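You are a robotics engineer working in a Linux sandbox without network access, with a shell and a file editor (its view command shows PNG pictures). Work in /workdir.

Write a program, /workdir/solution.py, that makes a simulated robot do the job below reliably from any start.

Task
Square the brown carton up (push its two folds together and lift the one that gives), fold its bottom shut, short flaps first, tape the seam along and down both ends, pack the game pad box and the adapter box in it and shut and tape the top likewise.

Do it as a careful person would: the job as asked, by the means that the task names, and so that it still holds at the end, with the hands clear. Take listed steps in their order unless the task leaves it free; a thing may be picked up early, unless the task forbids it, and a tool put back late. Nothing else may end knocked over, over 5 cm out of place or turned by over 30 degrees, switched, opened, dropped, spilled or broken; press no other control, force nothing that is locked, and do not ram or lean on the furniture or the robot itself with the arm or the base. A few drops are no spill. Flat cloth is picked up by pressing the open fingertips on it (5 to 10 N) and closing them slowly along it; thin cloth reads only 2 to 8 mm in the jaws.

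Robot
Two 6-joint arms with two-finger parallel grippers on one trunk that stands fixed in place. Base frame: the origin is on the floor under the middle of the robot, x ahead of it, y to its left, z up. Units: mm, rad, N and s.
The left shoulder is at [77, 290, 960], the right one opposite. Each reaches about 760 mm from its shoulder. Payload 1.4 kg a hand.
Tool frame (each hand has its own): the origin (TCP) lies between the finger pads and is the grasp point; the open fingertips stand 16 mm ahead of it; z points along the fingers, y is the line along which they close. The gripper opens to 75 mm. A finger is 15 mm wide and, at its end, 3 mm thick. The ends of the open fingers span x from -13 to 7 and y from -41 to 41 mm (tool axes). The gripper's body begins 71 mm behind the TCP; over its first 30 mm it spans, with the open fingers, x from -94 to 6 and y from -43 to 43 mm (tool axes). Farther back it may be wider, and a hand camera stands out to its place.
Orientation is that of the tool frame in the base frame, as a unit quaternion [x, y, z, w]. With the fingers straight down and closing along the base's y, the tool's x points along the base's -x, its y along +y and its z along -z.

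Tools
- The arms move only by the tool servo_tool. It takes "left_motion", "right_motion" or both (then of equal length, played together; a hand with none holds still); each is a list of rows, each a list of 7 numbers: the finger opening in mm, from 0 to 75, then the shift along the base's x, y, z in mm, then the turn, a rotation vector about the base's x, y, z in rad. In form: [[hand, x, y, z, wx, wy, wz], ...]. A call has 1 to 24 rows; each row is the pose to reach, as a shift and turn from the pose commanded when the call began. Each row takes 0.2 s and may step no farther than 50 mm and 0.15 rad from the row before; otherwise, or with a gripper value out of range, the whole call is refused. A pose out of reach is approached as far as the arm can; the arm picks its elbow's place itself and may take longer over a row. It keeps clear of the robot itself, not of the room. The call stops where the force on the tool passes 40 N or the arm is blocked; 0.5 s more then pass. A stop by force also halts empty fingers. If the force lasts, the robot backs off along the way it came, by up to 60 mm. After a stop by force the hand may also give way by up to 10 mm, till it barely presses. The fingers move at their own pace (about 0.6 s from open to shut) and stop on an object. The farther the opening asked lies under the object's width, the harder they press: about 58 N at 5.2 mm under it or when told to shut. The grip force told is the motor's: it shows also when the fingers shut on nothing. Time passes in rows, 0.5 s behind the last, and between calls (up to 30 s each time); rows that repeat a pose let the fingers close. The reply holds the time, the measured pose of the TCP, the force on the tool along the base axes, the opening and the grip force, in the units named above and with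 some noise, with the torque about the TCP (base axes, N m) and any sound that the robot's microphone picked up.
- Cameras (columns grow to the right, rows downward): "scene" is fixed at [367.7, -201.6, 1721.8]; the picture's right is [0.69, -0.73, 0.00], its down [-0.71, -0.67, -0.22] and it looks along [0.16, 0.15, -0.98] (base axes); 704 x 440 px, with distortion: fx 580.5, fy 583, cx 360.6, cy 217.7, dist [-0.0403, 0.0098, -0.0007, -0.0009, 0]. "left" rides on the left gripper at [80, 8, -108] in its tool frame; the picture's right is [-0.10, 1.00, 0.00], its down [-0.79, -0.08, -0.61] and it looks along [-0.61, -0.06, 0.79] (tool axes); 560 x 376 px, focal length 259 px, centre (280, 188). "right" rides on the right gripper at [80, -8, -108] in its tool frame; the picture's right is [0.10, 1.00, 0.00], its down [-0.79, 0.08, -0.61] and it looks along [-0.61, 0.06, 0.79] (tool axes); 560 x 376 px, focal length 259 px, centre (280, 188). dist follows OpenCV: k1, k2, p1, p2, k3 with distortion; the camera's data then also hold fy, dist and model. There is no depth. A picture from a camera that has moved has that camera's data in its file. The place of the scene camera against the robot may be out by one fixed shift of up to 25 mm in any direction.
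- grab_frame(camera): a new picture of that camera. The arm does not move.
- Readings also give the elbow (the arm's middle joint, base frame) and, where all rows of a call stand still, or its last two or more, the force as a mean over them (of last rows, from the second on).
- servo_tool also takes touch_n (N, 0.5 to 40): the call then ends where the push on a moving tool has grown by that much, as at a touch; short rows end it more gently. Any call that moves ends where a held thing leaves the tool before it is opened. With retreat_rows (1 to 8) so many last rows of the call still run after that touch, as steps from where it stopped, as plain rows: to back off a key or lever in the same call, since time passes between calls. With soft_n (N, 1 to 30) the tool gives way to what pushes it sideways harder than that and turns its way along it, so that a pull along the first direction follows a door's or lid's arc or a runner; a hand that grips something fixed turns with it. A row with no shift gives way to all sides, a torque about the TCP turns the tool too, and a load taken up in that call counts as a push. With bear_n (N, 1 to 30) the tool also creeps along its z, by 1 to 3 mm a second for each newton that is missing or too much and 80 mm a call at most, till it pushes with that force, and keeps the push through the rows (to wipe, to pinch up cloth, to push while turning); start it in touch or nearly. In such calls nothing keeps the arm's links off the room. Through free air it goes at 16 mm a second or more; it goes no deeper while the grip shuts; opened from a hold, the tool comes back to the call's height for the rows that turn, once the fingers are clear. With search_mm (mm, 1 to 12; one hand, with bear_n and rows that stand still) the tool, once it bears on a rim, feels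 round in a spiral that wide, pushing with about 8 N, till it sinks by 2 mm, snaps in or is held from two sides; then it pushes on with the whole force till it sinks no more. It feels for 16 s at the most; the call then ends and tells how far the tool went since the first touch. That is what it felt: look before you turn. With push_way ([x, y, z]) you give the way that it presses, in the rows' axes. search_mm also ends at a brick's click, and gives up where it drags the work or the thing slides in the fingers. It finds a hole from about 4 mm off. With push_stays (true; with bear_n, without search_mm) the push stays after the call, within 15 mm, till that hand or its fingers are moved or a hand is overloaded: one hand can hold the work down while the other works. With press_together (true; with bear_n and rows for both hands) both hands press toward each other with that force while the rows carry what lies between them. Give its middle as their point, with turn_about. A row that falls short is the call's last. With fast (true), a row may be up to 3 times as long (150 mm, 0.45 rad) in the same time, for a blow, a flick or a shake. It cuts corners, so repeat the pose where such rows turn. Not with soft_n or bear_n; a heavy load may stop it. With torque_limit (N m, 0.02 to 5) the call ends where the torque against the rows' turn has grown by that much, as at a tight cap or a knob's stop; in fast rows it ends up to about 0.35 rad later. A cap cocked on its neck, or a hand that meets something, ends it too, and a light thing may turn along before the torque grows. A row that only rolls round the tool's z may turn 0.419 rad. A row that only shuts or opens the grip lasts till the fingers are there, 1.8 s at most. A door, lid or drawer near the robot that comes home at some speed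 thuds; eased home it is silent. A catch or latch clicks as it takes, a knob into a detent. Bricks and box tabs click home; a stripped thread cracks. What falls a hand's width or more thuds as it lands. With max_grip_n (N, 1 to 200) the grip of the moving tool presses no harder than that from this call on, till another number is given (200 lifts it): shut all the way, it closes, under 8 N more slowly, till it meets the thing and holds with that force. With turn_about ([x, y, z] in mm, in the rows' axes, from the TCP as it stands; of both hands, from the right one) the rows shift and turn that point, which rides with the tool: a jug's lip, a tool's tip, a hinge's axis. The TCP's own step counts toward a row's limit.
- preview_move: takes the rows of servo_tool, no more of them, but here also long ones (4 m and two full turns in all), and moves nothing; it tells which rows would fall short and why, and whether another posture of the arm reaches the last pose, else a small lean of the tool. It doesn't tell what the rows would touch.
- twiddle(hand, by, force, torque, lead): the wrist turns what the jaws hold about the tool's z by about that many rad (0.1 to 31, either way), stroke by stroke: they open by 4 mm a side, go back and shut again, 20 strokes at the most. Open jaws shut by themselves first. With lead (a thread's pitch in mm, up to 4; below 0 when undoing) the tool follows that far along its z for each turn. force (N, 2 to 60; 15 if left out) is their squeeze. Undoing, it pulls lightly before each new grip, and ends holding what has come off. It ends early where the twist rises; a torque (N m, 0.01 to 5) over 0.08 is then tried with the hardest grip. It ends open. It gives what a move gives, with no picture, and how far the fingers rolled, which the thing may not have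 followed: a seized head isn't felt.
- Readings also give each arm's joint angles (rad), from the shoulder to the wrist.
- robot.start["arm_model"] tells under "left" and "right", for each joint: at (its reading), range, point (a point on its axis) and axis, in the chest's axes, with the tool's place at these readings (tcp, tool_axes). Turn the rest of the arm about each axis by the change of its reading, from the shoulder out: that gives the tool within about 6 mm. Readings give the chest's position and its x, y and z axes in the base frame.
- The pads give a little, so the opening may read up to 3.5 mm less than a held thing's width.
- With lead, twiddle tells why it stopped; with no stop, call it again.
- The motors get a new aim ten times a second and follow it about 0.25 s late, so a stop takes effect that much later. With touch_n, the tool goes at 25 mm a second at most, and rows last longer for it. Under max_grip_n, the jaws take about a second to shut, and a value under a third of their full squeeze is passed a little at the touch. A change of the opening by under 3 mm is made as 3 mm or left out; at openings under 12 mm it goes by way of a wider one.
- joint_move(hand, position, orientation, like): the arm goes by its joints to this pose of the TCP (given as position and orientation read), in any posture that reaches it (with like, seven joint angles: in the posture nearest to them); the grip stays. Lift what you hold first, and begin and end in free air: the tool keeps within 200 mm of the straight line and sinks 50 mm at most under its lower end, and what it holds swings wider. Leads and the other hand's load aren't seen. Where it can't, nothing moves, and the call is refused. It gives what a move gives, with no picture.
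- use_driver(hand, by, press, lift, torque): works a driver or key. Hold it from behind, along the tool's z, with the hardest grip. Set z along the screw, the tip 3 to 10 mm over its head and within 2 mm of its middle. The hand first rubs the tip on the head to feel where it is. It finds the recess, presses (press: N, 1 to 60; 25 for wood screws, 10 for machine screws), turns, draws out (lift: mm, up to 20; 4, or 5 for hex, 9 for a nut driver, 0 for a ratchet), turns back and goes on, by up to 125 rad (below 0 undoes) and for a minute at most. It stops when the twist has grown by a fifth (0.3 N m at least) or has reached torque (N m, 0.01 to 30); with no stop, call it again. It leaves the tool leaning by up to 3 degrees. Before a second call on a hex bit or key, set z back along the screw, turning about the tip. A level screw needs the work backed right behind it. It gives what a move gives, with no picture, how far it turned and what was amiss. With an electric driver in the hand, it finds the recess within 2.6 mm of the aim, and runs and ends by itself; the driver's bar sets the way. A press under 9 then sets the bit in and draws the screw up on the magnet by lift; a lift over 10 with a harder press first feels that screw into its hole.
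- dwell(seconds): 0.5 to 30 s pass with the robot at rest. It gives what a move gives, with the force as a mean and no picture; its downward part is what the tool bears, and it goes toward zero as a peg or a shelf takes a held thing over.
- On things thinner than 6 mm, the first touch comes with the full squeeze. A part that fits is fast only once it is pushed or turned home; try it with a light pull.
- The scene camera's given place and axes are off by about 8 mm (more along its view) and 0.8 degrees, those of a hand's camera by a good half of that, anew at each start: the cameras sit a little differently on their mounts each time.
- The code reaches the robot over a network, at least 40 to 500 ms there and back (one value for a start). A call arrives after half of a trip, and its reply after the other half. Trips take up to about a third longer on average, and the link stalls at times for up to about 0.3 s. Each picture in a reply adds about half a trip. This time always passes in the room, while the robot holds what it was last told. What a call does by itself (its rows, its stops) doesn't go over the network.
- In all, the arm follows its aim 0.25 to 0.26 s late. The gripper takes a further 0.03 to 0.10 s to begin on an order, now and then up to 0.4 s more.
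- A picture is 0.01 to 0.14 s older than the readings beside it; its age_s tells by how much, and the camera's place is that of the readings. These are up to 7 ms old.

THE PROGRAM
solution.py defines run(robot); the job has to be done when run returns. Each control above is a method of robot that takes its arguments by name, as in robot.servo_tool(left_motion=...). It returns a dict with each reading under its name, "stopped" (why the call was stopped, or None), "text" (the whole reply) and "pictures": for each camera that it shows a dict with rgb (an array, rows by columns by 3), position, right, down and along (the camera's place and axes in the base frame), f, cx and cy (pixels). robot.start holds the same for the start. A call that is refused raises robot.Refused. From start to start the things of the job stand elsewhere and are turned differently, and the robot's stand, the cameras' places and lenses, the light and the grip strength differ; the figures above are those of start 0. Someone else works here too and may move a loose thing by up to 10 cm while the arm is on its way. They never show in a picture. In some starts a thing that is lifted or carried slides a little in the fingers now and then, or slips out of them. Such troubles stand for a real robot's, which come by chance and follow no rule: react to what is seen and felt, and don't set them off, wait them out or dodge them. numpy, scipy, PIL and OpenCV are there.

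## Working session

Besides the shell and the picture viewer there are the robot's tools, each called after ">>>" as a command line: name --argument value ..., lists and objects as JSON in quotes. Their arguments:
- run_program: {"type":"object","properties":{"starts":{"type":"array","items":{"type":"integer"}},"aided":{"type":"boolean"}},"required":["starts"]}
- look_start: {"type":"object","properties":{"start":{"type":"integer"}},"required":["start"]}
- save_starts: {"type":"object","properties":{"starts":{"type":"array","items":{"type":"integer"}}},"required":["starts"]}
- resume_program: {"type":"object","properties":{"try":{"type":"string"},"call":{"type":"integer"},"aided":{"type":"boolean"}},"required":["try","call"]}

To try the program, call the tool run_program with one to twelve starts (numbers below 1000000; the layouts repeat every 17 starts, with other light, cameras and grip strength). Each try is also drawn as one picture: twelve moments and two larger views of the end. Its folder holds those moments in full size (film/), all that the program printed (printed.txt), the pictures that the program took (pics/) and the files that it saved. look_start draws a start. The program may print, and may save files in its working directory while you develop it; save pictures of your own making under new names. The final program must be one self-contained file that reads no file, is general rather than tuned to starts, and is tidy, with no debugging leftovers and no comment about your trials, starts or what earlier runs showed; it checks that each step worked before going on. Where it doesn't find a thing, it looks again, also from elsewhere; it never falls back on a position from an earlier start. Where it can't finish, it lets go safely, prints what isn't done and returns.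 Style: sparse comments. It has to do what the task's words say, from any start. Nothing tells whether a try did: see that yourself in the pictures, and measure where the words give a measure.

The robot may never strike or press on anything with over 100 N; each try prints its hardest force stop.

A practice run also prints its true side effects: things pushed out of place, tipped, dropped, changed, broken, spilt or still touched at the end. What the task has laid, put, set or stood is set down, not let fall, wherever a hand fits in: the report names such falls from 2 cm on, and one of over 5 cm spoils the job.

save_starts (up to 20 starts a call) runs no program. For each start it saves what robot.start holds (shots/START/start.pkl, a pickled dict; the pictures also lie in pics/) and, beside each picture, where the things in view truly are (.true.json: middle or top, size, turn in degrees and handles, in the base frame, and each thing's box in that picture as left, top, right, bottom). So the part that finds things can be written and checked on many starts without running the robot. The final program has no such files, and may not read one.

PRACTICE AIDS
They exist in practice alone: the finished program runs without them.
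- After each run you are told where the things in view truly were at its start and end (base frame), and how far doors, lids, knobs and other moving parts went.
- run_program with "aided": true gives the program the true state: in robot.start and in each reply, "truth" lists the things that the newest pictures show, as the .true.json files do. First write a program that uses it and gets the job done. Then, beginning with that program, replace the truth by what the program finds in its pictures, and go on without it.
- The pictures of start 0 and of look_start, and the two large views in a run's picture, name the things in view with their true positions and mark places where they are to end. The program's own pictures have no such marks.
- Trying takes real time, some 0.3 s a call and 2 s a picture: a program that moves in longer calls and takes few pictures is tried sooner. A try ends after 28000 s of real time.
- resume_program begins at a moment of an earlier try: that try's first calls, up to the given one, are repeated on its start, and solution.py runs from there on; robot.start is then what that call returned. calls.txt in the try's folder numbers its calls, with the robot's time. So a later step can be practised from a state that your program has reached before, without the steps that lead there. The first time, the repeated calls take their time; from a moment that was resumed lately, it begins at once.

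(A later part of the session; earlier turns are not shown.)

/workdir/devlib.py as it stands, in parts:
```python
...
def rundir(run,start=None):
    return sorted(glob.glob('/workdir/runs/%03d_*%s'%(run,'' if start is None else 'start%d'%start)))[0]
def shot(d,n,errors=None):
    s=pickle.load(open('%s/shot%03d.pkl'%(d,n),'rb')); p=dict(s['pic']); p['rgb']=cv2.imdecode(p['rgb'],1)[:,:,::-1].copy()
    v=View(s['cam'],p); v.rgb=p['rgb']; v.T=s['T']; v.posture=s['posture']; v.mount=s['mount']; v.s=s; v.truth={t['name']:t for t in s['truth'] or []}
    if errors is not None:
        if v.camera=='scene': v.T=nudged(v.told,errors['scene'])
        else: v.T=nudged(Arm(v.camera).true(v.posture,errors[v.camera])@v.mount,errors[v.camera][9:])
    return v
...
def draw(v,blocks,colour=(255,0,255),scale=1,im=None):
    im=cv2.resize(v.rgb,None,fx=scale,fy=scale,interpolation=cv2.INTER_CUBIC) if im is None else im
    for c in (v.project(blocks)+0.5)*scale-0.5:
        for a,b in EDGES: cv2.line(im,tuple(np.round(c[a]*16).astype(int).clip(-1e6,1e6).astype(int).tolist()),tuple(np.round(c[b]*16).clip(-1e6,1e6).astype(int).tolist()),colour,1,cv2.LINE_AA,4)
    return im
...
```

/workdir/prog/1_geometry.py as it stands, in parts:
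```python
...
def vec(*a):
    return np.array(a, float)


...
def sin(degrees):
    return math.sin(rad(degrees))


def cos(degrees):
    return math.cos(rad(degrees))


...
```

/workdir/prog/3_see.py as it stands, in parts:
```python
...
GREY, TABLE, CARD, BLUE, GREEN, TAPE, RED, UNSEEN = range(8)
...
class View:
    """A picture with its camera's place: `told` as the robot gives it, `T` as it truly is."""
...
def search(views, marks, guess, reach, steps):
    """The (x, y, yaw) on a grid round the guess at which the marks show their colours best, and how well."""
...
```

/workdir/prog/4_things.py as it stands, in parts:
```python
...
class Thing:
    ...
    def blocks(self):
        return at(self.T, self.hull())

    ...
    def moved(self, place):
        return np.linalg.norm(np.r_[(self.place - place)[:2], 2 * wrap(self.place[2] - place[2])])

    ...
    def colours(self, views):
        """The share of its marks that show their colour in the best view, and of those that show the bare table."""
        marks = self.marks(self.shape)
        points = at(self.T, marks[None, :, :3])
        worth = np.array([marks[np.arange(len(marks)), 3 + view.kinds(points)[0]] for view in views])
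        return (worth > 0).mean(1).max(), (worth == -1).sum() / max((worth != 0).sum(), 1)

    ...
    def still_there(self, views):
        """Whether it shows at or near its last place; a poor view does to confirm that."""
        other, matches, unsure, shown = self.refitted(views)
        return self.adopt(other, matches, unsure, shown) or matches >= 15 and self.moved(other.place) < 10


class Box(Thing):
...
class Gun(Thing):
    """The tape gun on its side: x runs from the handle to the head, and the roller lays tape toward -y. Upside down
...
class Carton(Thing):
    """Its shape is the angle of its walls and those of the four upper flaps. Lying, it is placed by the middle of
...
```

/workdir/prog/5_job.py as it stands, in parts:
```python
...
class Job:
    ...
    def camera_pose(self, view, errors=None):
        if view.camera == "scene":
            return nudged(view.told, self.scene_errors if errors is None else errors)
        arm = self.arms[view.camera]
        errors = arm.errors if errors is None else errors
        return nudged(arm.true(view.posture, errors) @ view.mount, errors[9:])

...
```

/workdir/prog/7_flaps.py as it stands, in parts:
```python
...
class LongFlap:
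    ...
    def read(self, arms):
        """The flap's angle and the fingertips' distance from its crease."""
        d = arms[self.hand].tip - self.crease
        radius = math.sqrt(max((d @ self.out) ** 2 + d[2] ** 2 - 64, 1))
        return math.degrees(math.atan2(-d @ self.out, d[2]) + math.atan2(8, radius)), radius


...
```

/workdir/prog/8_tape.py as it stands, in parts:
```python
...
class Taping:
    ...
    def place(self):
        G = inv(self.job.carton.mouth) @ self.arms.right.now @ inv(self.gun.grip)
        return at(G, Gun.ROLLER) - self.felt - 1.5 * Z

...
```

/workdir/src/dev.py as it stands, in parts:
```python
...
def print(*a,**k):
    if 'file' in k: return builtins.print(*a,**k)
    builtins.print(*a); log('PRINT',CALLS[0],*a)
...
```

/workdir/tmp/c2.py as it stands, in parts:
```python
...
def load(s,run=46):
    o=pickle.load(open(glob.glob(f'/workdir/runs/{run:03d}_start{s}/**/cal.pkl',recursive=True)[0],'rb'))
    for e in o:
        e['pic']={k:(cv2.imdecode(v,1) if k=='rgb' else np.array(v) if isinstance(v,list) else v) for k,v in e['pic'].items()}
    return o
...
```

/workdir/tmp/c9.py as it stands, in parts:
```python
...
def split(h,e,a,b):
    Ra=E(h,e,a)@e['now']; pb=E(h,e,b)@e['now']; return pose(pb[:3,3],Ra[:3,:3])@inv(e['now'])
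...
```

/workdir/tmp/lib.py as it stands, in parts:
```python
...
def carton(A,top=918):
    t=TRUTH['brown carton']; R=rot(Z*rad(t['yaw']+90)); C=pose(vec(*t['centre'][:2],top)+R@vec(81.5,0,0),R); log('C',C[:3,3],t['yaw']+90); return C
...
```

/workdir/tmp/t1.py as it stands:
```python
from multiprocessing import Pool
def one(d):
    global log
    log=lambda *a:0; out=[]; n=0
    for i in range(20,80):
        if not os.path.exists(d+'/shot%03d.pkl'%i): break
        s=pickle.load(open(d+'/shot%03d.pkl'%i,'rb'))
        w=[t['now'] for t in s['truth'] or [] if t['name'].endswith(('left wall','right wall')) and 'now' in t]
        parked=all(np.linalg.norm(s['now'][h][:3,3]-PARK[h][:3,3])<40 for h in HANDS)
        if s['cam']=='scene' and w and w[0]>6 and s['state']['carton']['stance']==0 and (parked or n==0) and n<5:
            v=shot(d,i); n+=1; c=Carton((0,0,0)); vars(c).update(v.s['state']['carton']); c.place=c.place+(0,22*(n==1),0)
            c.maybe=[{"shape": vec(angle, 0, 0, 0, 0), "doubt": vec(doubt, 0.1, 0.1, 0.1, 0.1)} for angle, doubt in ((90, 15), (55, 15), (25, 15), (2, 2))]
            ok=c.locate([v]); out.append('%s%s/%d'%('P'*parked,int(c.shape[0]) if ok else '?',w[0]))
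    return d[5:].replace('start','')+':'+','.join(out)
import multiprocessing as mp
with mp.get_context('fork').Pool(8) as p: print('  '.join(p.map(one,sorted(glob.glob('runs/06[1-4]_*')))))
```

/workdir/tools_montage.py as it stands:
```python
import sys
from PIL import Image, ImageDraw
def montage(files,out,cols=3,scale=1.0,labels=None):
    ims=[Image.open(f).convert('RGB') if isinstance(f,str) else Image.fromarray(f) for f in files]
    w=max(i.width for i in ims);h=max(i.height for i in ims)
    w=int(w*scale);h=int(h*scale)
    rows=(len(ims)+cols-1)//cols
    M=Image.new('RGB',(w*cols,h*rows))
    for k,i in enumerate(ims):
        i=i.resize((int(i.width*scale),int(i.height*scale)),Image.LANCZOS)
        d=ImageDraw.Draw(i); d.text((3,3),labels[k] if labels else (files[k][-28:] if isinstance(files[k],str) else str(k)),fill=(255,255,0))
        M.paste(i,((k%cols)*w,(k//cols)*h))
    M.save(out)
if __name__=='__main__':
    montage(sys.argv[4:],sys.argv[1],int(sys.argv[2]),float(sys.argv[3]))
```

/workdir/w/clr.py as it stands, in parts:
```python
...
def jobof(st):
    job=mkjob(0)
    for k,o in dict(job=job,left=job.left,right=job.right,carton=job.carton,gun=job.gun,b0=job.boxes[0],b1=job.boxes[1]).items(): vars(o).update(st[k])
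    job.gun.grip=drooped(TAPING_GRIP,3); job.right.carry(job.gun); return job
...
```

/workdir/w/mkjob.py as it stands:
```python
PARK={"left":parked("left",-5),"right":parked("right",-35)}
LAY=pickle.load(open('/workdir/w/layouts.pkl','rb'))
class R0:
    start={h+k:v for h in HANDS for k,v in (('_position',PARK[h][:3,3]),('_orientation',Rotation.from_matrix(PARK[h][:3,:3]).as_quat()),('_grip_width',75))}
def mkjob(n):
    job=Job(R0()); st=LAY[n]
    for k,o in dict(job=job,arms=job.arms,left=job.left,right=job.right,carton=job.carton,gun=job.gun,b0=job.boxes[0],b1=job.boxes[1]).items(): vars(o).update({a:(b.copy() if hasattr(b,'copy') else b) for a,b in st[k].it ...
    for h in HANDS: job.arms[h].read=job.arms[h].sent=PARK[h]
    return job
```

```bash
cd /workdir && cp final.py w/final_070.py
./mk short2; cat src/dev.py | head -80; cat src/t1.py
```

```text
# ---- development only
import sys, builtins, os, json, pickle, glob, time, traceback
from copy import deepcopy
FAULT=[None]; OPEN=[]
_LOG=open('log.txt','a')
def log(*a):
    with np.printoptions(precision=1,suppress=True,linewidth=250):
        print(*[round(float(v),2) if isinstance(v,(float,np.floating)) else v for v in a],file=_LOG,flush=True)
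TRUTH={}; SHOTS=[0]; CLOCK=[0]; CALLS=[0]; REC=[]
class Counted:
    def __init__(s,r): s.r=r; s.start=r.start; s.Refused=r.Refused
    def __getattr__(s,n):
        f=getattr(s.r,n)
        def g(**k):
            CALLS[0]+=1
            if OPEN and n=='servo_tool':
                h,w=OPEN.pop()
                for row in k[h+'_motion'][-3:]: row[0]=w
            try: return f(**k)
            except s.Refused as e: log('   REFUSED',CALLS[0],str(e)[:200]); raise
        return g
def truth_line(truth):
    seen={t['name']:t for t in truth}
    sh=lambda n:n.replace('brown carton ','').replace(' flap','').replace('bottom','B').replace('top','T').replace(' ','').replace('front','f').replace('back','b').replace('left','l').replace('right','r').replace('wall','W')
    s=' '.join(sh(n)+'=%g'%t['now'] for n,t in sorted(seen.items()) if 'now' in t and abs(t['now'])>1.5 and not (n.endswith('back wall') and any(k.endswith(('left wall','right wall')) for k in seen)))
    t=seen.get('brown carton')
    return s+(f" {[round(v) for v in t['centre']]} y{t['yaw']} t{t.get('tilt')}" if t else '')
_take=Arms.take
def _dev_take(self,reply):
    extra=[l.replace('approached as far as the arm can','')[:160] for l in reply.get('text','').split('\n') if l and not l.startswith(('stops so far','time','left_','right_','chest','left joints','right joints','stopped: None','truth','taken'))]
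    if extra and reply is not self.robot.start: log('   TEXT',CALLS[0],reply.get('time'),extra)
    self.reply=reply; CLOCK[0]=reply.get('time',CLOCK[0])
    if reply.get('truth'): TRUTH.update({t['name']:dict(t,time=CLOCK[0]) for t in reply['truth']})
    return _take(self,reply)
Arms.take=_dev_take
_play=Arms.play
def _dev_play(self,tracks,*a,**k):
    for h,t in tracks.items():
        m=self[h].margin(*t)
        if m<-0.02: log('   REACH',CALLS[0]+1,h,m)
    if FAULT[0]: FAULT[0](self,[f.name for f in traceback.extract_stack()],tracks)
    try: return _play(self,tracks,*a,**k)
    finally: REC.append(dict(call=CALLS[0],time=CLOCK[0],**{h:dict(now=self[h].now,aim=self[h].aim,w=self[h].width,F=self[h].exerted()) for h in HANDS}))
Arms.play=_dev_play
_look=Job.look
def _dev_look(self,camera):
    v=_look(self,camera); r=self.arms.reply; p=r['pictures'][camera]
    v.number=SHOTS[0]; SHOTS[0]+=1
    S=dict(cam=camera,time=CLOCK[0],call=CALLS[0],pic={k:(cv2.imencode('.jpg',x[:,:,::-1],[cv2.IMWRITE_JPEG_QUALITY,97,cv2.IMWRITE_JPEG_SAMPLING_FACTOR,cv2.IMWRITE_JPEG_SAMPLING_FACTOR_444])[1] if k=='rgb' else x) for k,x in p.items()},truth=r.get('truth'),T=v.T,posture=getattr(v,'posture',None),mount=getattr(v,'mount',None),now={h:self.arms[h].now for h in HANDS},w={h:self.arms[h].width for h in HANDS},state=freeze(self))
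    pickle.dump(S,open('shot%03d.pkl'%v.number,'wb'))
    if self.edge and camera=='scene' and r.get('truth'): log('  #%d'%v.number,truth_line(r['truth']))
    return v
Job.look=_dev_look
def _parts(job): return dict(job=job,arms=job.arms,left=job.left,right=job.right,carton=job.carton,gun=job.gun,b0=job.boxes[0],b1=job.boxes[1])
def freeze(job):
    ok=lambda v:v is None or isinstance(v,(np.ndarray,int,float,str,bool,np.floating,np.integer,np.bool_,np.random.Generator,set)) or (isinstance(v,(list,tuple)) and all(map(ok,v)))
    return deepcopy({n:{k:v for k,v in vars(o).items() if ok(v)} for n,o in _parts(job).items()})
def thaw(job,state):
    for n,o in _parts(job).items(): vars(o).update(state[n])
    if state['job'].get('gun_home') is not None: job.gun.home=state['job']['gun_home']
def checkpoint(job,name):
    log('== %s call %d t %.0f'%(name,CALLS[0],CLOCK[0])); 
    pickle.dump(dict(name=name,calls=CALLS[0],time=CLOCK[0],state=freeze(job),truth=TRUTH),open('ckpt_%s.pkl'%name,'wb'))
def restore(job):
    """On a resumed try: the name of the step to go on with."""
    if job.robot.start['time']<1: return None
    best=None
    for f in sorted(glob.glob('/workdir/runs/*/ckpt_*.pkl')):
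        c=pickle.load(open(f,'rb')); d=abs(c['time']-job.robot.start['time'])+sum(np.abs(c['state'][h]['read'][:3,3]-job.arms[h].read[:3,3]).sum() for h in HANDS if h+'_position' in job.robot.start)
        if best is None or d<=best[0]: best=d,c,f
    d,c,f=best; log('resumed',f[14:],d); thaw(job,c['state']); CALLS[0]=c['calls']; CLOCK[0]=c['time']; TRUTH.update(c['truth'])
    return c['name']
def print(*a,**k):
    if 'file' in k: return builtins.print(*a,**k)
    builtins.print(*a); log('PRINT',CALLS[0],*a)
_withdraw=withdraw
def withdraw(job):
    FAULT[0]=None
DEV_STEPS=list(zip('survey square stand short seal turn pad adapter short2 seal2 back'.split(),[s for _,s in STEPS]))
RENAME=dict(lay='square',gun='seal',face='seal',insp='seal',face2='seal2',insp2='seal2')
G=drop('right',['line_up','leave','set_aside'],(3,90)); B=drop('left',['put_in'],(8,36))
FAULTS={}
def run(robot):
    dev_run(robot,DEV_STEPS,LAST)
```

>>> run_program --starts '[315]' --aided true

```text
start 315: the program ran to its end; ended at 842 s after 366 calls; force stops 0; side effects: none; picture: runs/071_start315/film.png
truly, at the start (base frame, mm): brown carton middle [410.0, -25.0, 742.0], turned -99.0 degrees; game pad box middle [435.0, 152.0, 760.0], turned -93.0 degrees; brown carton inside top [366.0, -18.0, 823.0], turned -99.0 degrees; adapter box middle [466.0, 243.0, 765.0], turned -80.0 degrees; brown carton back bottom flap middle [294.0, -168.0, 751.0], turned to 0.0 degrees (shut 90.0, open 0.0); brown carton right bottom flap middle [293.0, -198.0, 745.0], turned to -0.0 degrees (shut 90.0, open 0.0); brown carton back wall middle [384.0, -183.0, 751.0], turned to 178.0 degrees (shut 90.0, open 0.0); brown carton front bottom flap middle [320.0, -10.0, 742.0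], turned to 0.0 degrees (shut 90.0, open 0.0); brown carton right wall middle [379.0, -213.0, 745.0], turned to 2.0 degrees (shut 90.0, open 0.0); brown carton left bottom flap middle [329.0, 19.0, 748.0], turned to 0.0 degrees (shut 90.0, open 0.0); brown carton left wall middle [415.0, 5.0, 748.0], turned to 2.0 degrees (shut 90.0, open 0.0); brown carton back top flap middle [474.0, -198.0, 751.0], turned to 0.0 degrees (shut 90.0, open 0.0); brown carton right top flap middle [466.0, -227.0, 745.0], turned to -0.0 degrees (shut 90.0, open 0.0); brown carton front top flap middle [500.0, -40.0, 742.0], turned to 0.0 degrees (shut 90.0, open 0.0); brown carton left top flap middle [501.0, -9.0, 748.0], turned to 0.0 degrees (shut 90.0, open 0.0)
truly, at the end (base frame, mm): brown carton middle [485.0, -79.0, 792.0], turned -98.0 degrees; game pad box middle [454.0, -44.0, 767.0], turned -3.0 degrees; brown carton inside top [404.0, -67.0, 748.0], turned -98.0 degrees; adapter box middle [384.0, -43.0, 772.0], turned -8.0 degrees; brown carton front top flap middle [466.0, -76.0, 879.0], turned to 29.0 degrees (shut 90.0, open 0.0); brown carton right top flap middle [392.0, -141.0, 838.0], turned to 92.1 degrees (shut 90.0, open 0.0); brown carton back top flap middle [322.0, -61.0, 884.0], turned to -1.0 degrees (shut 90.0, open 0.0); brown carton right wall middle [388.0, -181.0, 792.0], turned to 87.9 degrees (shut 90.0, open 0.0); brown carton left top flap middle [415.0, 0.0, 841.0], turned to 88.1 degrees (shut 90.0, open 0.0); brown carton back wall middle [323.0, -61.0, 792.0], turned to 92.1 degrees (shut 90.0, open 0.0); brown carton right bottom flap middle [392.0, -141.0, 745.0], turned to 89.7 degrees (shut 90.0, open 0.0); brown carton front bottom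 flap middle [445.0, -73.0, 742.0], turned to 90.0 degrees (shut 90.0, open 0.0); brown carton back bottom flap middle [363.0, -67.0, 742.0], turned to 90.0 degrees (shut 90.0, open 0.0); brown carton left wall middle [420.0, 40.0, 792.0], turned to 87.9 degrees (shut 90.0, open 0.0); brown carton left bottom flap middle [415.0, 0.0, 745.0], turned to 89.7 degrees (shut 90.0, open 0.0); red tape gun middle [437.0, -503.0, 769.0], turned 55.0 degrees
truly, parts that move: brown carton back bottom flap turns from 90 (shut) to 0 (open) degrees: 0 at the start, -6.5 to 90.4 on the way, 90 at the end; brown carton right bottom flap turns from 90 (shut) to 0 (open) degrees: -0 at the start, -0 to 152 on the way, 89.7 at the end; brown carton back wall turns from 90 (shut) to 0 (open) degrees: 178 at the start, 45 to 178 on the way, 92.1 at the end; brown carton front bottom flap turns from 90 (shut) to 0 (open) degrees: 0 at the start, -2.5 to 90.4 on the way, 90 at the end; brown carton right wall turns from 90 (shut) to 0 (open) degrees: 2 at the start, 2 to 135 on the way, 87.9 at the end; brown carton left bottom flap turns from 90 (shut) to 0 (open) degrees: 0 at the start, -0.1 to 152 on the way, 89.7 at the end; brown carton left wall turns from 90 (shut) to 0 (open) degrees: 2 at the start, 2 to 135 on the way, 87.9 at the end; brown carton back top flap turns from 90 (shut) to 0 (open) degrees: 0 at the start, -3.9 to 6.5 on the way, -1 at the end
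```

```bash
cd /workdir && cat devlib.py 2>/dev/null | head -60; cat p; cat w/clr.py | head -30; ls runs/070_start315/pics | grep png | sed -n '105,135p' | tr '\n' ' '; cat runs/070_start315/pics/374_scene.json | head -c 800; grep -n "== short2" -A60 runs/071_start315/log.txt | cut -c1-220 | head -70
```

```text
import sys,glob,pickle,os,numpy as np,cv2
sys.path.insert(0,'/workdir')
src=''.join(open(f).read() for f in sorted(glob.glob('/workdir/prog/*.py')))
exec(compile(src,'prog','exec'),globals())
def log(*a):
    with np.printoptions(precision=1,suppress=True,linewidth=220):
        print(*[round(float(v),2) if isinstance(v,(float,np.floating)) else v for v in a])
from tools_montage import montage
def rundir(run,start=None):
    return sorted(glob.glob('/workdir/runs/%03d_*%s'%(run,'' if start is None else 'start%d'%start)))[0]
def shot(d,n,errors=None):
    s=pickle.load(open('%s/shot%03d.pkl'%(d,n),'rb')); p=dict(s['pic']); p['rgb']=cv2.imdecode(p['rgb'],1)[:,:,::-1].copy()
    v=View(s['cam'],p); v.rgb=p['rgb']; v.T=s['T']; v.posture=s['posture']; v.mount=s['mount']; v.s=s; v.truth={t['name']:t for t in s['truth'] or []}
    if errors is not None:
        if v.camera=='scene': v.T=nudged(v.told,errors['scene'])
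        else: v.T=nudged(Arm(v.camera).true(v.posture,errors[v.camera])@v.mount,errors[v.camera][9:])
    return v
def shots(d,errors=None): return [shot(d,int(f[-7:-4]),errors) for f in sorted(glob.glob(d+'/shot*.pkl'))]
def draw(v,blocks,colour=(255,0,255),scale=1,im=None):
    im=cv2.resize(v.rgb,None,fx=scale,fy=scale,interpolation=cv2.INTER_CUBIC) if im is None else im
    for c in (v.project(blocks)+0.5)*scale-0.5:
        for a,b in EDGES: cv2.line(im,tuple(np.round(c[a]*16).astype(int).clip(-1e6,1e6).astype(int).tolist()),tuple(np.round(c[b]*16).clip(-1e6,1e6).astype(int).tolist()),colour,1,cv2.LINE_AA,4)
    return im
PAL=np.array([(150,150,150),(40,110,90),(200,150,80),(40,60,220),(20,200,40),(255,230,0),(255,0,0),(0,0,0)],np.uint8)
#!/bin/bash
# run stdin as python with devlib loaded
cd /workdir; (echo "from devlib import *"; cat) > w/_s.py; PYTHONPATH=/workdir:$PYTHONPATH python3 w/_s.py
exec(open('w/mkjob.py').read())
def clearance(job,TL,TR):
    l,r=job.left,job.right
    a,ra=arm_balls('left',np.clip(l.motor_angles(TL),LOW+.01,HIGH-.01),hand_balls('left',0)); b,rb=arm_balls('right',np.clip(r.motor_angles(TR),LOW+.01,HIGH-.01),hand_balls('right',23))
    d=np.linalg.norm(a[:,None]-b,axis=-1)-ra[:,None]-rb
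    i,j=np.unravel_index(d.argmin(),d.shape)
    return d.min(),i,j
def seq(lead): return [(113+lead,15,44,(0,-7)),(120+lead,11,52,(0,-4)),(123+lead,2,57,(-1,-2)),(124,-10,60,(-1.5,-1)),(124,-11,60,(-6,-1)),(124,-50,60,(-6,-1))]
def states(runs=('062','063','064')):
    out=[]
    for r in runs:
      for d in sorted(glob.glob('runs/%s_*'%r)):
        f=d+'/ckpt_seal.pkl'
        if os.path.exists(f): out.append((d[5:],pickle.load(open(f,'rb'))['state']))
    return out
def jobof(st):
    job=mkjob(0)
    for k,o in dict(job=job,left=job.left,right=job.right,carton=job.carton,gun=job.gun,b0=job.boxes[0],b1=job.boxes[1]).items(): vars(o).update(st[k])
    job.gun.grip=drooped(TAPING_GRIP,3); job.right.carry(job.gun); return job
def pin2(C,force=0.,z=0.,back=0.,x=10,y=-45,heading=-92,pitch=40):
    T = tip_at(at(C, (x, y, 15 + z)) + back * Y, pointing(heading + back / 10, pitch))
    force = min(force, 125 / max(gap(T, loaded("left", T, (-Z, TIP)))[0], 1))
    return loaded("left", T, (- force * Z, TIP))
def score(job,place,**k):
    C=placed(*place,TABLE_Z+178); g=job.gun.grip
    TL=pin2(C,16,**k)
    c=min(clearance(job,TL,rolling(C,g,*w))[0] for w in seq(8)[:5])
    lm=job.left.margin(TL,pin2(C,0,30,70,**k),pin2(C,0,10,**k))
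    far=[rolling(C,g,*w) for w in seq(8)[2:]]
    body=job.arms.room('right',np.array([job.right.motor_angles(T) for T in far]),BODY,23)[:,2].min()
360_scene.png 362_scene.png 368_scene.png 371_scene.png 374_scene.png 377_scene.png 380_scene.png 383_scene.png 386_scene.png 389_scene.png 392_scene.png 401_scene.png 404_scene.png 407_scene.png 410_scene.png 413_scene.png 416_scene.png 419_scene.png 422_scene.png 425_scene.png 434_scene.png 437_scene.png 440_scene.png 443_scene.png 446_scene.png 449_scene.png 452_scene.png 455_scene.png 458_scene.png 467_scene.png 470_scene.png {"position": [395.3, -673.7, 1461.1], "right": [0.9966, -0.0825, 0.0], "down": [-0.0569, -0.6867, -0.7248], "along": [0.0598, 0.7223, -0.689], "f": 524.0, "cx": 360.6, "cy": 217.7, "fy": 526.3, "dist": [-0.0403, 0.0098, -0.0007, -0.0009, 0], "model": "radial", "age_s": 0.079}237:== short2 call 333 t 752
238-  #100 fB=90.2 lW=87.9 rB=89.9 rW=87.9 [438, -138, 792] y-135.0 t90
239-   locate carton ['scene'] [378.5 -86.5 -45.   91.7  -0.3   0.   -0.5   1.5] shown 0.93 bare 0.02 unsure [0.7 0.8 0.5] 127
240-   easiest (1, -1, 0) 0.0
241-  #101 bB=90.2 fB=90.2 lB=89.9 lW=87.9 rB=89.9 rW=87.9 [438, -138, 792] y-135.0 t90
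242-   locate carton ['scene'] [378.7 -86.4 -45.   91.7  -0.6   0.   -0.3   1.6] shown 0.93 bare 0.02 unsure [0.8 0.9 0.5] 122
243-carry [378.7 -86.4 -45. ] [400. -80.  -7.] [1, -1, 0]
244-  pinch 2.0
245-  #102 bB=90.2 fB=90.2 lB=89.9 lW=87.9 rB=89.9 rW=87.9 [482, -82, 792] y-99.0 t90
246-   locate carton ['scene'] [401.3 -77.1  -8.9  92.1  -1.4   0.   -0.2   1.4] shown 0.82 bare 0.03 unsure [0.4 0.8 0.2] 220
247-  #103 bB=90.2 fB=90.2 lB=89.9 lW=87.9 rB=89.9 rW=87.9 [482, -82, 792] y-99.0 t90
248-   locate carton ['scene'] [401.4 -77.1  -8.9  92.2  -1.5   0.   -0.2   1.3] shown 0.28 bare 0.05 unsure [0.6 0.8 0.3] 135
249-  #104 bB=90.2 fB=90.2 lB=89.9 lW=87.9 rB=89.9 rW=87.9 [482, -82, 792] y-99.0 t90
250-   confirm carton 0.03
251-short [-24.8  57.2  -9.8] [  4.8 -73.4 -39.4]
252-   easiest (-20,) 0.0
253-  #105 bB=90.1 fB=90.1 lB=89.8 lT=108.7 lW=87.9 rB=89.8 rT=92.1 rW=87.9 [482, -82, 792] y-99.0 t90
254-   locate carton ['scene'] [401.1 -77.2  -8.9  92.3  -1.4  86.   -0.4  86. ] shown 0.71 bare 0.03 unsure [0.7 0.7 0.4] 161
255-  pinch 4.73
256-  #106 bB=90 fB=90 fT=29 lB=89.7 lT=88.1 lW=87.9 rB=89.7 rT=92.1 rW=87.9 [485, -79, 792] y-98.0 t90
257-   locate carton ['scene'] [404.2 -74.7  -8.5  92.3  -0.9  86.   29.3  86. ] shown 0.74 bare 0.01 unsure [0.4 0.7 0.2] 176
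258-== seal2 call 366 t 842
```

```bash
cd /workdir && ./p <<'E'
import json
from PIL import Image
exec(open('w/clr.py').read())
d=rundir(71); s=pickle.load(open(d+'/shot102.pkl','rb')); job=jobof(s['state'])
job.carton.place=vec(401.3,-77.1,-8.9); 
def pic(n):
    p=json.load(open('runs/070_start315/pics/%d_scene.json'%n)); p['rgb']=np.array(Image.open('runs/070_start315/pics/%d_scene.png'%n).convert('RGB'))
    v=View('scene',p); v.rgb=p['rgb']; v.T=job.camera_pose(v); return v
ims=[]
for n in (362,368,371,374,377,380):
    v=pic(n); print(n)
    b=job.carton.place
    print('  ->',job.carton.still_there([v]), job.carton.moved(b), job.carton.colours([v]))
    if n in (368,371,374): ims+= [draw(v,job.carton.blocks()), PAL[v.kind]]
im=np.vstack([np.hstack(ims[k:k+2]) for k in (0,2,4)]); Image.fromarray(im).save('w/a.png')
E
```

```text
362
   locate carton ['scene'] [399.8 -79.3  -9.   91.6  -1.3   0.   -0.2   1.5] shown 0.79 bare 0.14 unsure [2.3 2.6 1.7] 16
   locate carton ['scene'] [379.1 -84.3 -45.9  92.   -0.4   0.   -0.4   1.5] shown 0.93 bare 0.02 unsure [0.7 0.7 0.5] 132
  -> True 77.66371401522147 (np.float64(0.925), np.float64(0.020942408376963352))
368
   locate carton ['scene'] [384.2 -83.5 -45.4  91.9   0.1   0.   -0.4   1.5] shown 0.51 bare 0.33 unsure [2.5 2.4 2.1] 10
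   locate carton ['scene'] [400.2 -77.   -8.9  92.4  -1.4   0.   -0.4   1.5] shown 0.78 bare 0.04 unsure [0.4 0.8 0.2] 203
  -> True 77.32837906554514 (np.float64(0.78), np.float64(0.042682926829268296))
371
   locate carton ['scene'] [400.3 -77.2  -8.9  92.6  -1.7   0.   -0.3   1.3] shown 0.27 bare 0.11 unsure [0.6 0.8 0.3] 130
   locate carton ['scene'] [400.3 -77.2  -8.9  92.6  -1.7   0.   -0.3   1.3] shown 0.27 bare 0.11 unsure [0.6 0.8 0.4] 129
  -> False 0.0 (np.float64(0.27), np.float64(0.11290322580645161))
374
   locate carton ['scene'] [400.3 -77.   -8.9  92.5  -1.5   0.   -0.4   1.5] shown 0.78 bare 0.04 unsure [0.4 0.7 0.2] 204
  -> True 0.09596119047593926 (np.float64(0.775), np.float64(0.043209876543209874))
377
   locate carton ['scene'] [400.3 -77.3  -8.9  92.6  -1.7   0.   -0.3   1.2] shown 0.25 bare 0.14 unsure [0.6 0.9 0.4] 128
   locate carton ['scene'] [400.3 -77.4  -8.8  92.7  -1.8   0.   -0.3   1.2] shown 0.25 bare 0.14 unsure [0.6 0.9 0.4] 126
  -> False 0.0 (np.float64(0.255), np.float64(0.1206896551724138))
380
   locate carton ['scene'] [400.3 -77.1  -8.9  92.6  -1.6   0.   -0.3   1.5] shown 0.77 bare 0.06 unsure [0.4 0.7 0.2] 203
  -> True 0.035530099446211584 (np.float64(0.77), np.float64(0.05521472392638037))
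```

View /workdir/w/a.png

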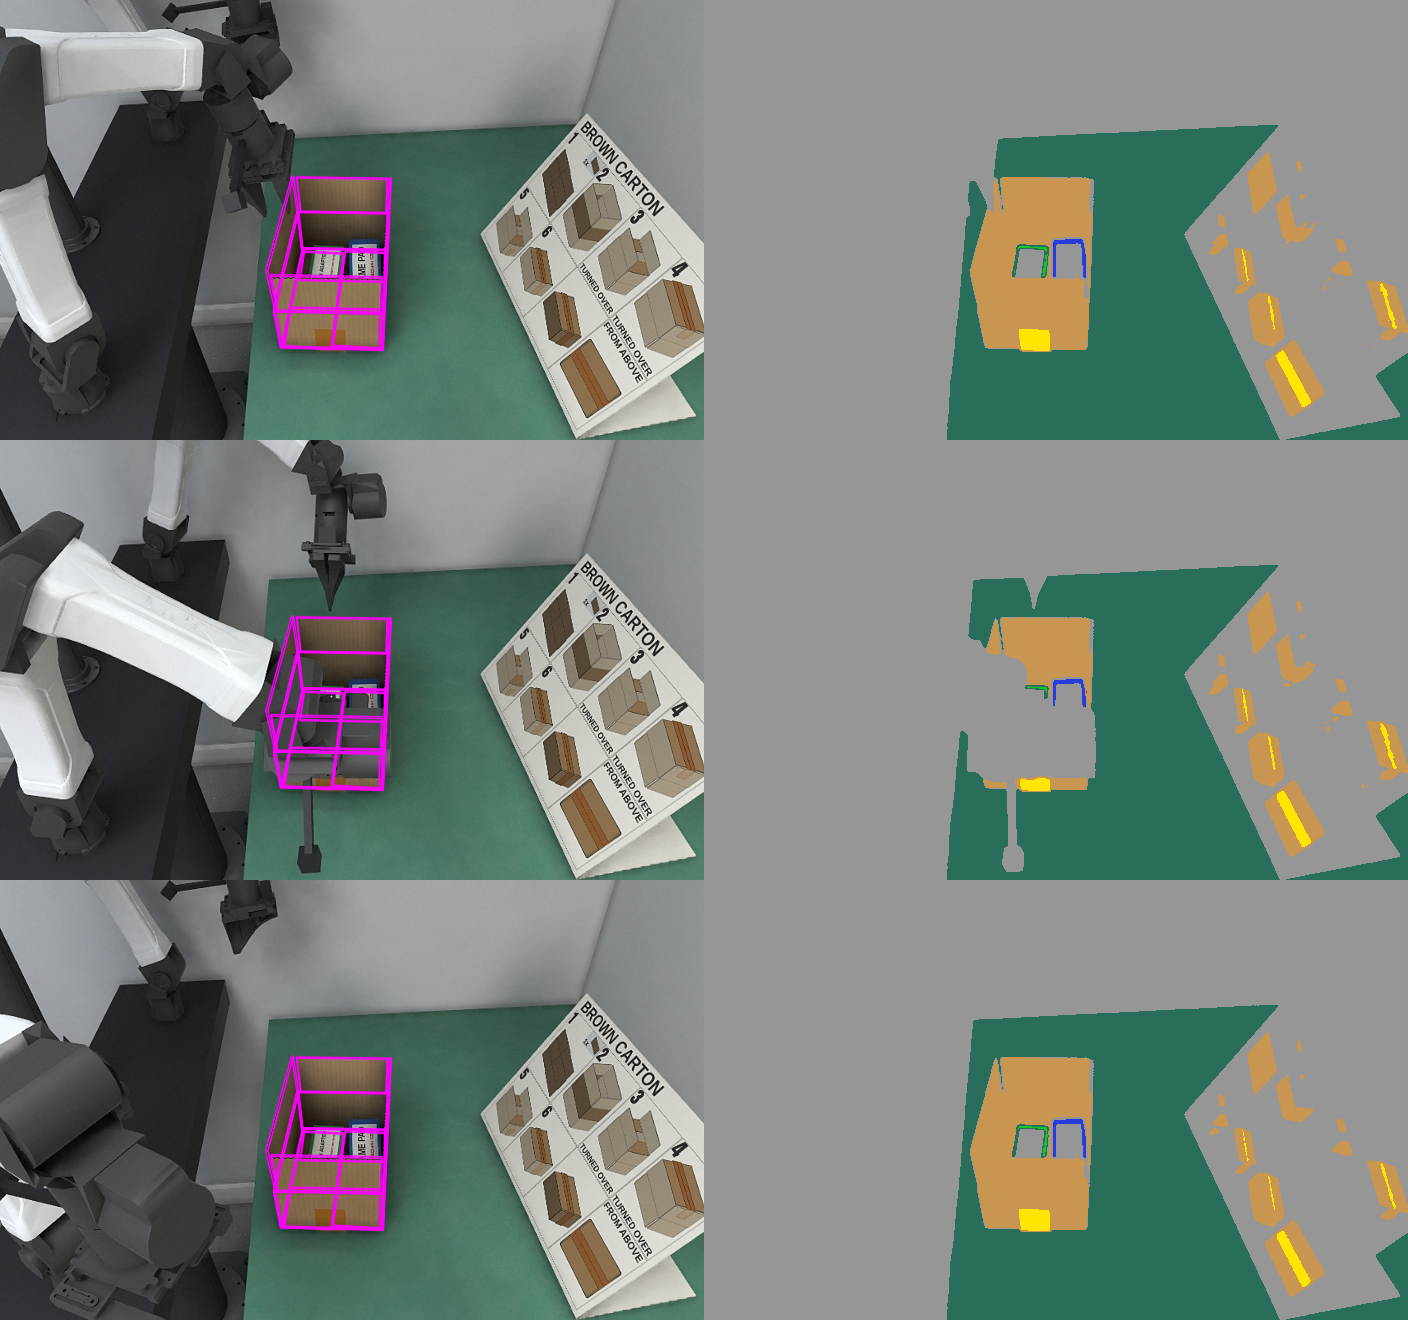

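```bash
cd /workdir && cat > w/bare.py <<'E'
from devlib import *
exec(open('w/clr.py').read())
import re
_log=log
def log(*a): pass
import devlib; devlib.log=log
rng=np.random.default_rng(0)
out=[]
for d in sorted(glob.glob('runs/06[5-8]_*')):
    fs=sorted(glob.glob(d+'/shot*.pkl'))
    if len(fs)<60: continue
    L=open(d+'/log.txt').read().split('\n')
    for k,l in enumerate(L):
        m=re.match(r'  #(\d+) ',l)
        if not m or k+1>=len(L) or "locate carton ['scene']" not in L[k+1]: continue
        n=int(m[1])
        if n+1>=len(fs): continue
        m2=re.search(r'\[([^\]\']*)\] shown ([\d.]+) bare ([\d.]+) unsure \[(.*)\] (\d+)',L[k+1])
        p=np.array(m2[1].split(),float)
        v=shot(d,n); c=Carton((0,0,0)); vars(c).update(v.s['state']['carton'])
        if c.maybe: continue
        c.place,c.shape=p[:3],p[3:]
        k0=v.kind.copy()
        row=[d[5:],n,c.stance,float(m2[2]),int(m2[5])]
        base=c.place.copy(); a=rng.uniform(0,6.28)
        for e in (0,1,2):
            if e:
                core=cv2.erode((k0==TABLE).astype(np.uint8),np.ones((2*e+1,2*e+1),np.uint8))
                v.kind=np.where((k0==TABLE)&(core==0),GREY,k0).astype(np.uint8)
            r=[]
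            for off in (0,15,30,60):
                c.place=base+off*vec(np.cos(a),np.sin(a),0); r.append(c.colours([v])[1])
            row.append(r)
        out.append(row)
pickle.dump(out,open('w/bare.pkl','wb')); print(len(out))
E
time PYTHONPATH=/workdir python3 w/bare.py; ./p <<'E'
o=pickle.load(open('w/bare.pkl','rb'))
B=np.array([r[5:] for r in o]); M=np.array([r[4] for r in o])
good=M>=60
print(good.sum(),len(o))
for e in range(3):
    print('erode',e)
    for j,off in enumerate((0,15,30,60)): print('  off',off,np.percentile(B[good,e,j],[5,25,50,75,95,99,100]).round(3),'>0.07',(B[good,e,j]>0.07).mean().round(3),'>0.1',(B[good,e,j]>0.1).mean().round(3),'>0.2',(B[good,e,j]>0.2).mean().round(3))
for i in np.argsort(-B[:,0,0])[:25]: print(o[i][:5],B[i,:,0].round(2))
E
```

```text
Traceback (most recent call last):
  File "/workdir/w/bare.py", line 1, in <module>
    from devlib import *
  File "/workdir/devlib.py", line 1, in <module>
    import sys,glob,pickle,os,numpy as np,cv2
ModuleNotFoundError: No module named 'cv2'

real	0m0.144s
user	0m0.183s
sys	0m0.019s
Traceback (most recent call last):
  File "/workdir/w/_s.py", line 2, in <module>
    o=pickle.load(open('w/bare.pkl','rb'))
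                  ~~~~^^^^^^^^^^^^^^^^^^^
FileNotFoundError: [Errno 2] No such file or directory: 'w/bare.pkl'
```

```bash
cd /workdir && time PYTHONPATH=/workdir:$PYTHONPATH python3 w/bare.py; ./p <<'E'
o=pickle.load(open('w/bare.pkl','rb'))
B=np.array([r[5:] for r in o]); M=np.array([r[4] for r in o])
good=M>=60
print(good.sum(),len(o))
for e in range(3):
    print('erode',e)
    for j,off in enumerate((0,15,30,60)): print('  off',off,np.percentile(B[good,e,j],[5,25,50,75,95,99,100]).round(3),'>0.07',(B[good,e,j]>0.07).mean().round(3),'>0.1',(B[good,e,j]>0.1).mean().round(3),'>0.2',(B[good,e,j]>0.2).mean().round(3))
for i in np.argsort(-B[:,0,0])[:25]: print(o[i][:5],B[i,:,0].round(2))
E
```

```text
1588
1399 1588
erode 0
  off 0 [0.    0.    0.    0.009 0.034 0.054 0.115] >0.07 0.005 >0.1 0.001 >0.2 0.0
  off 15 [0.031 0.081 0.133 0.208 0.342 0.446 0.586] >0.07 0.82 >0.1 0.643 >0.2 0.265
  off 30 [0.068 0.154 0.243 0.354 0.51  0.615 0.75 ] >0.07 0.947 >0.1 0.896 >0.2 0.601
  off 60 [0.112 0.258 0.389 0.509 0.675 0.801 0.862] >0.07 0.971 >0.1 0.954 >0.2 0.861
erode 1
  off 0 [0.    0.    0.    0.    0.008 0.017 0.047] >0.07 0.0 >0.1 0.0 >0.2 0.0
  off 15 [0.016 0.056 0.099 0.16  0.295 0.392 0.56 ] >0.07 0.661 >0.1 0.494 >0.2 0.156
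  off 30 [0.045 0.13  0.212 0.323 0.485 0.598 0.729] >0.07 0.912 >0.1 0.848 >0.2 0.528
  off 60 [0.095 0.238 0.366 0.49  0.66  0.789 0.852] >0.07 0.961 >0.1 0.946 >0.2 0.831
erode 2
  off 0 [0.    0.    0.    0.    0.    0.005 0.036] >0.07 0.0 >0.1 0.0 >0.2 0.0
  off 15 [0.005 0.033 0.066 0.12  0.254 0.353 0.517] >0.07 0.473 >0.1 0.317 >0.2 0.094
  off 30 [0.03  0.108 0.185 0.292 0.463 0.57  0.719] >0.07 0.869 >0.1 0.775 >0.2 0.462
  off 60 [0.075 0.218 0.349 0.47  0.646 0.777 0.843] >0.07 0.952 >0.1 0.927 >0.2 0.792
['065_start124', 245, 2, 0.41, 33] [0.18 0.15 0.06]
['065_start124', 235, 2, 0.43, 40] [0.12 0.06 0.04]
['068_start305', 46, 1, 0.66, 114] [0.11 0.01 0.  ]
['068_start303', 120, 2, 0.42, 89] [0.11 0.01 0.  ]
['068_start303', 108, 2, 0.51, 107] [0.09 0.   0.  ]
['068_start305', 48, 1, 0.65, 119] [0.08 0.   0.  ]
['068_start307', 81, 2, 0.82, 116] [0.08 0.03 0.01]
['068_start308', 89, 2, 0.62, 94] [0.07 0.02 0.  ]
['068_start303', 119, 2, 0.81, 125] [0.07 0.01 0.  ]
['068_start308', 88, 2, 0.61, 100] [0.07 0.02 0.  ]
['065_start124', 120, 1, 0.42, 35] [0.07 0.01 0.  ]
['068_start307', 87, 2, 0.56, 60] [0.07 0.02 0.  ]
['068_start307', 82, 2, 0.81, 106] [0.06 0.03 0.01]
['068_start303', 102, 2, 0.92, 130] [0.06 0.03 0.  ]
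['068_start306', 88, 2, 0.53, 37] [0.06 0.01 0.  ]
['068_start306', 96, 2, 0.53, 41] [0.06 0.   0.  ]
['068_start305', 62, 1, 0.71, 179] [0.06 0.   0.  ]
['067_start124', 129, 2, 0.48, 74] [0.06 0.   0.  ]
['068_start309', 121, 2, 0.76, 179] [0.06 0.03 0.  ]
['068_start306', 100, 2, 0.57, 42] [0.06 0.01 0.  ]
['068_start307', 98, 2, 0.77, 146] [0.05 0.01 0.  ]
['067_start141', 96, 1, 0.45, 36] [0.05 0.03 0.02]
['067_start141', 45, 0, 0.53, 110] [0.05 0.04 0.04]
['068_start308', 82, 2, 0.91, 101] [0.05 0.05 0.02]
['068_start305', 102, 2, 0.54, 113] [0.05 0.01 0.  ]
real	1m35.928s
user	1m34.124s
sys	0m0.979s
```

```bash
cd /workdir && cat > w/bare2.py <<'E'
from devlib import *
import re, devlib
def log(*a): pass
devlib.log=log
rng=np.random.default_rng(0)
out=[]
for d in sorted(glob.glob('runs/06[78]_*')):
    fs=sorted(glob.glob(d+'/shot*.pkl'))
    if len(fs)<60: continue
    L=open(d+'/log.txt').read().split('\n')
    for k,l in enumerate(L):
        m=re.match(r'  #(\d+) ',l)
        if not m or k+1>=len(L): continue
        m2=re.search(r"locate (tape gun|game pad box|adapter box) \['scene'(.*?)\] \[([^\]\']*)\] shown ([\d.]+) bare ([\d.]+) unsure \[(.*)\] (\d+)",L[k+1])
        if not m2 or int(m2[7])<20: continue
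        n=int(m[1]); p=np.array(m2[3].split(),float)
        vs=[shot(d,n)]+([shot(d,n+1)] if m2[2] else [])
        key={'tape gun':'gun','game pad box':'b0','adapter box':'b1'}[m2[1]]
        c=Gun('',(0,0,0)) if key=='gun' else Box('',(0,0,0),(1,1,1),0)
        vars(c).update(vs[0].s['state'][key])
        if c.maybe: continue
        k0=[v.kind.copy() for v in vs]; a=rng.uniform(0,6.28); row=[d[5:],n,key,len(vs),int(m2[7])]
        for e in (0,1):
            if e:
                for v,kk in zip(vs,k0):
                    core=cv2.erode((kk==TABLE).astype(np.uint8),np.ones((3,3),np.uint8))
                    v.kind=np.where((kk==TABLE)&(core==0),GREY,kk).astype(np.uint8)
            r=[]
            for off,t in ((0,0),(8,0),(15,0),(30,0),(60,0),(0,12)):
                c.place=p+vec(off*np.cos(a),off*np.sin(a),t); r.append(c.colours(vs)[1])
            row.append(r)
        out.append(row)
B=np.array([r[5:] for r in out]); print(len(out))
for key in ('gun','b0','b1'):
  good=np.array([r[2]==key for r in out])
  for e in range(2):
    print(key,'erode',e,good.sum())
    for j,off in enumerate((0,8,15,30,60,'t12')): print('  off',off,np.percentile(B[good,e,j],[5,25,50,75,95,100]).round(2),*['>%g %.2f'%(t,(B[good,e,j]>t).mean()) for t in (0.04,0.07,0.28,0.33,0.43)])
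E
PYTHONPATH=/workdir:$PYTHONPATH python3 w/bare2.py
```

```text
246
gun erode 0 167
  off 0 [0.   0.   0.   0.   0.01 0.23] >0.04 0.02 >0.07 0.01 >0.28 0.00 >0.33 0.00 >0.43 0.00
  off 8 [0.   0.   0.03 0.09 0.15 0.24] >0.04 0.46 >0.07 0.32 >0.28 0.00 >0.33 0.00 >0.43 0.00
  off 15 [0.   0.05 0.1  0.19 0.28 0.34] >0.04 0.81 >0.07 0.69 >0.28 0.05 >0.33 0.02 >0.43 0.00
  off 30 [0.   0.16 0.29 0.43 0.56 0.75] >0.04 0.92 >0.07 0.89 >0.28 0.53 >0.33 0.38 >0.43 0.26
  off 60 [0.07 0.44 0.54 0.67 0.8  1.  ] >0.04 0.95 >0.07 0.95 >0.28 0.90 >0.33 0.87 >0.43 0.75
  off t12 [0.   0.09 0.18 0.27 0.34 0.52] >0.04 0.91 >0.07 0.79 >0.28 0.22 >0.33 0.06 >0.43 0.02
gun erode 1 167
  off 0 [0.   0.   0.   0.   0.   0.23] >0.04 0.02 >0.07 0.01 >0.28 0.00 >0.33 0.00 >0.43 0.00
  off 8 [0.   0.   0.   0.06 0.13 0.23] >0.04 0.32 >0.07 0.21 >0.28 0.00 >0.33 0.00 >0.43 0.00
  off 15 [0.   0.02 0.07 0.17 0.26 0.32] >0.04 0.68 >0.07 0.52 >0.28 0.03 >0.33 0.00 >0.43 0.00
  off 30 [0.   0.13 0.25 0.4  0.53 0.7 ] >0.04 0.87 >0.07 0.85 >0.28 0.44 >0.33 0.33 >0.43 0.20
  off 60 [0.06 0.39 0.53 0.66 0.8  1.  ] >0.04 0.95 >0.07 0.94 >0.28 0.89 >0.33 0.84 >0.43 0.67
  off t12 [0.   0.07 0.15 0.25 0.32 0.46] >0.04 0.82 >0.07 0.74 >0.28 0.13 >0.33 0.04 >0.43 0.02
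b0 erode 0 35
  off 0 [0.   0.   0.06 0.08 0.23 0.62] >0.04 0.57 >0.07 0.34 >0.28 0.06 >0.33 0.06 >0.43 0.06
  off 8 [0.04 0.13 0.17 0.22 0.39 0.55] >0.04 0.94 >0.07 0.89 >0.28 0.11 >0.33 0.09 >0.43 0.06
  off 15 [0.12 0.29 0.35 0.4  0.47 0.56] >0.04 0.97 >0.07 0.97 >0.28 0.74 >0.33 0.63 >0.43 0.17
  off 30 [0.29 0.39 0.51 0.58 0.71 0.76] >0.04 0.97 >0.07 0.97 >0.28 0.97 >0.33 0.89 >0.43 0.69
  off 60 [0.33 0.54 0.68 0.78 0.9  0.96] >0.04 0.97 >0.07 0.97 >0.28 0.94 >0.33 0.94 >0.43 0.83
  off t12 [0.13 0.16 0.18 0.2  0.3  0.68] >0.04 1.00 >0.07 1.00 >0.28 0.06 >0.33 0.06 >0.43 0.06
b0 erode 1 35
  off 0 [0.   0.   0.01 0.05 0.2  0.62] >0.04 0.34 >0.07 0.11 >0.28 0.06 >0.33 0.06 >0.43 0.06
  off 8 [0.   0.06 0.12 0.18 0.31 0.55] >0.04 0.80 >0.07 0.66 >0.28 0.06 >0.33 0.06 >0.43 0.06
  off 15 [0.1  0.23 0.3  0.37 0.43 0.54] >0.04 0.97 >0.07 0.94 >0.28 0.66 >0.33 0.37 >0.43 0.06
  off 30 [0.24 0.36 0.51 0.54 0.68 0.71] >0.04 0.97 >0.07 0.97 >0.28 0.86 >0.33 0.86 >0.43 0.66
  off 60 [0.28 0.5  0.68 0.72 0.87 0.93] >0.04 0.97 >0.07 0.97 >0.28 0.94 >0.33 0.94 >0.43 0.77
  off t12 [0.08 0.12 0.13 0.16 0.3  0.68] >0.04 1.00 >0.07 1.00 >0.28 0.06 >0.33 0.06 >0.43 0.06
b1 erode 0 44
  off 0 [0.04 0.08 0.13 0.18 0.35 0.48] >0.04 0.93 >0.07 0.82 >0.28 0.11 >0.33 0.07 >0.43 0.05
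  off 8 [0.11 0.2  0.31 0.44 0.57 0.6 ] >0.04 1.00 >0.07 1.00 >0.28 0.57 >0.33 0.48 >0.43 0.25
  off 15 [0.21 0.32 0.44 0.55 0.68 0.7 ] >0.04 1.00 >0.07 1.00 >0.28 0.82 >0.33 0.73 >0.43 0.55
  off 30 [0.26 0.49 0.64 0.68 0.85 0.9 ] >0.04 1.00 >0.07 1.00 >0.28 0.93 >0.33 0.91 >0.43 0.84
  off 60 [0.47 0.65 0.79 0.9  1.   1.  ] >0.04 0.98 >0.07 0.98 >0.28 0.98 >0.33 0.98 >0.43 0.98
  off t12 [0.19 0.22 0.26 0.32 0.36 0.38] >0.04 1.00 >0.07 1.00 >0.28 0.36 >0.33 0.23 >0.43 0.00
b1 erode 1 44
  off 0 [0.   0.   0.02 0.08 0.18 0.24] >0.04 0.41 >0.07 0.30 >0.28 0.00 >0.33 0.00 >0.43 0.00
  off 8 [0.   0.06 0.15 0.28 0.39 0.44] >0.04 0.82 >0.07 0.70 >0.28 0.23 >0.33 0.11 >0.43 0.02
  off 15 [0.03 0.19 0.36 0.43 0.52 0.58] >0.04 0.91 >0.07 0.91 >0.28 0.64 >0.33 0.55 >0.43 0.25
  off 30 [0.17 0.45 0.55 0.62 0.77 0.8 ] >0.04 0.98 >0.07 0.95 >0.28 0.91 >0.33 0.89 >0.43 0.75
  off 60 [0.45 0.61 0.76 0.89 1.   1.  ] >0.04 0.98 >0.07 0.98 >0.28 0.98 >0.33 0.98 >0.43 0.95
  off t12 [0.03 0.11 0.13 0.17 0.22 0.25] >0.04 0.93 >0.07 0.93 >0.28 0.00 >0.33 0.00 >0.43 0.00
```

```bash
cd /workdir && ./p <<'E'
from PIL import Image
import json
rows=[]
for s in range(310,322):
    if s==315: continue
    d='runs/070_start%d'%s
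    f=sorted(glob.glob(d+'/film/*.png'))[-1]
    im=Image.open(f).convert('RGB').resize((352,220))
    rows.append(np.array(im))
    cv2.putText(rows[-1],str(s),(4,16),0,0.6,(255,255,0),2)
rows.append(np.zeros_like(rows[0]))
Image.fromarray(np.vstack([np.hstack(rows[k:k+4]) for k in (0,4,8)])).save('w/a.png')
E
```

```text
(no output)
```

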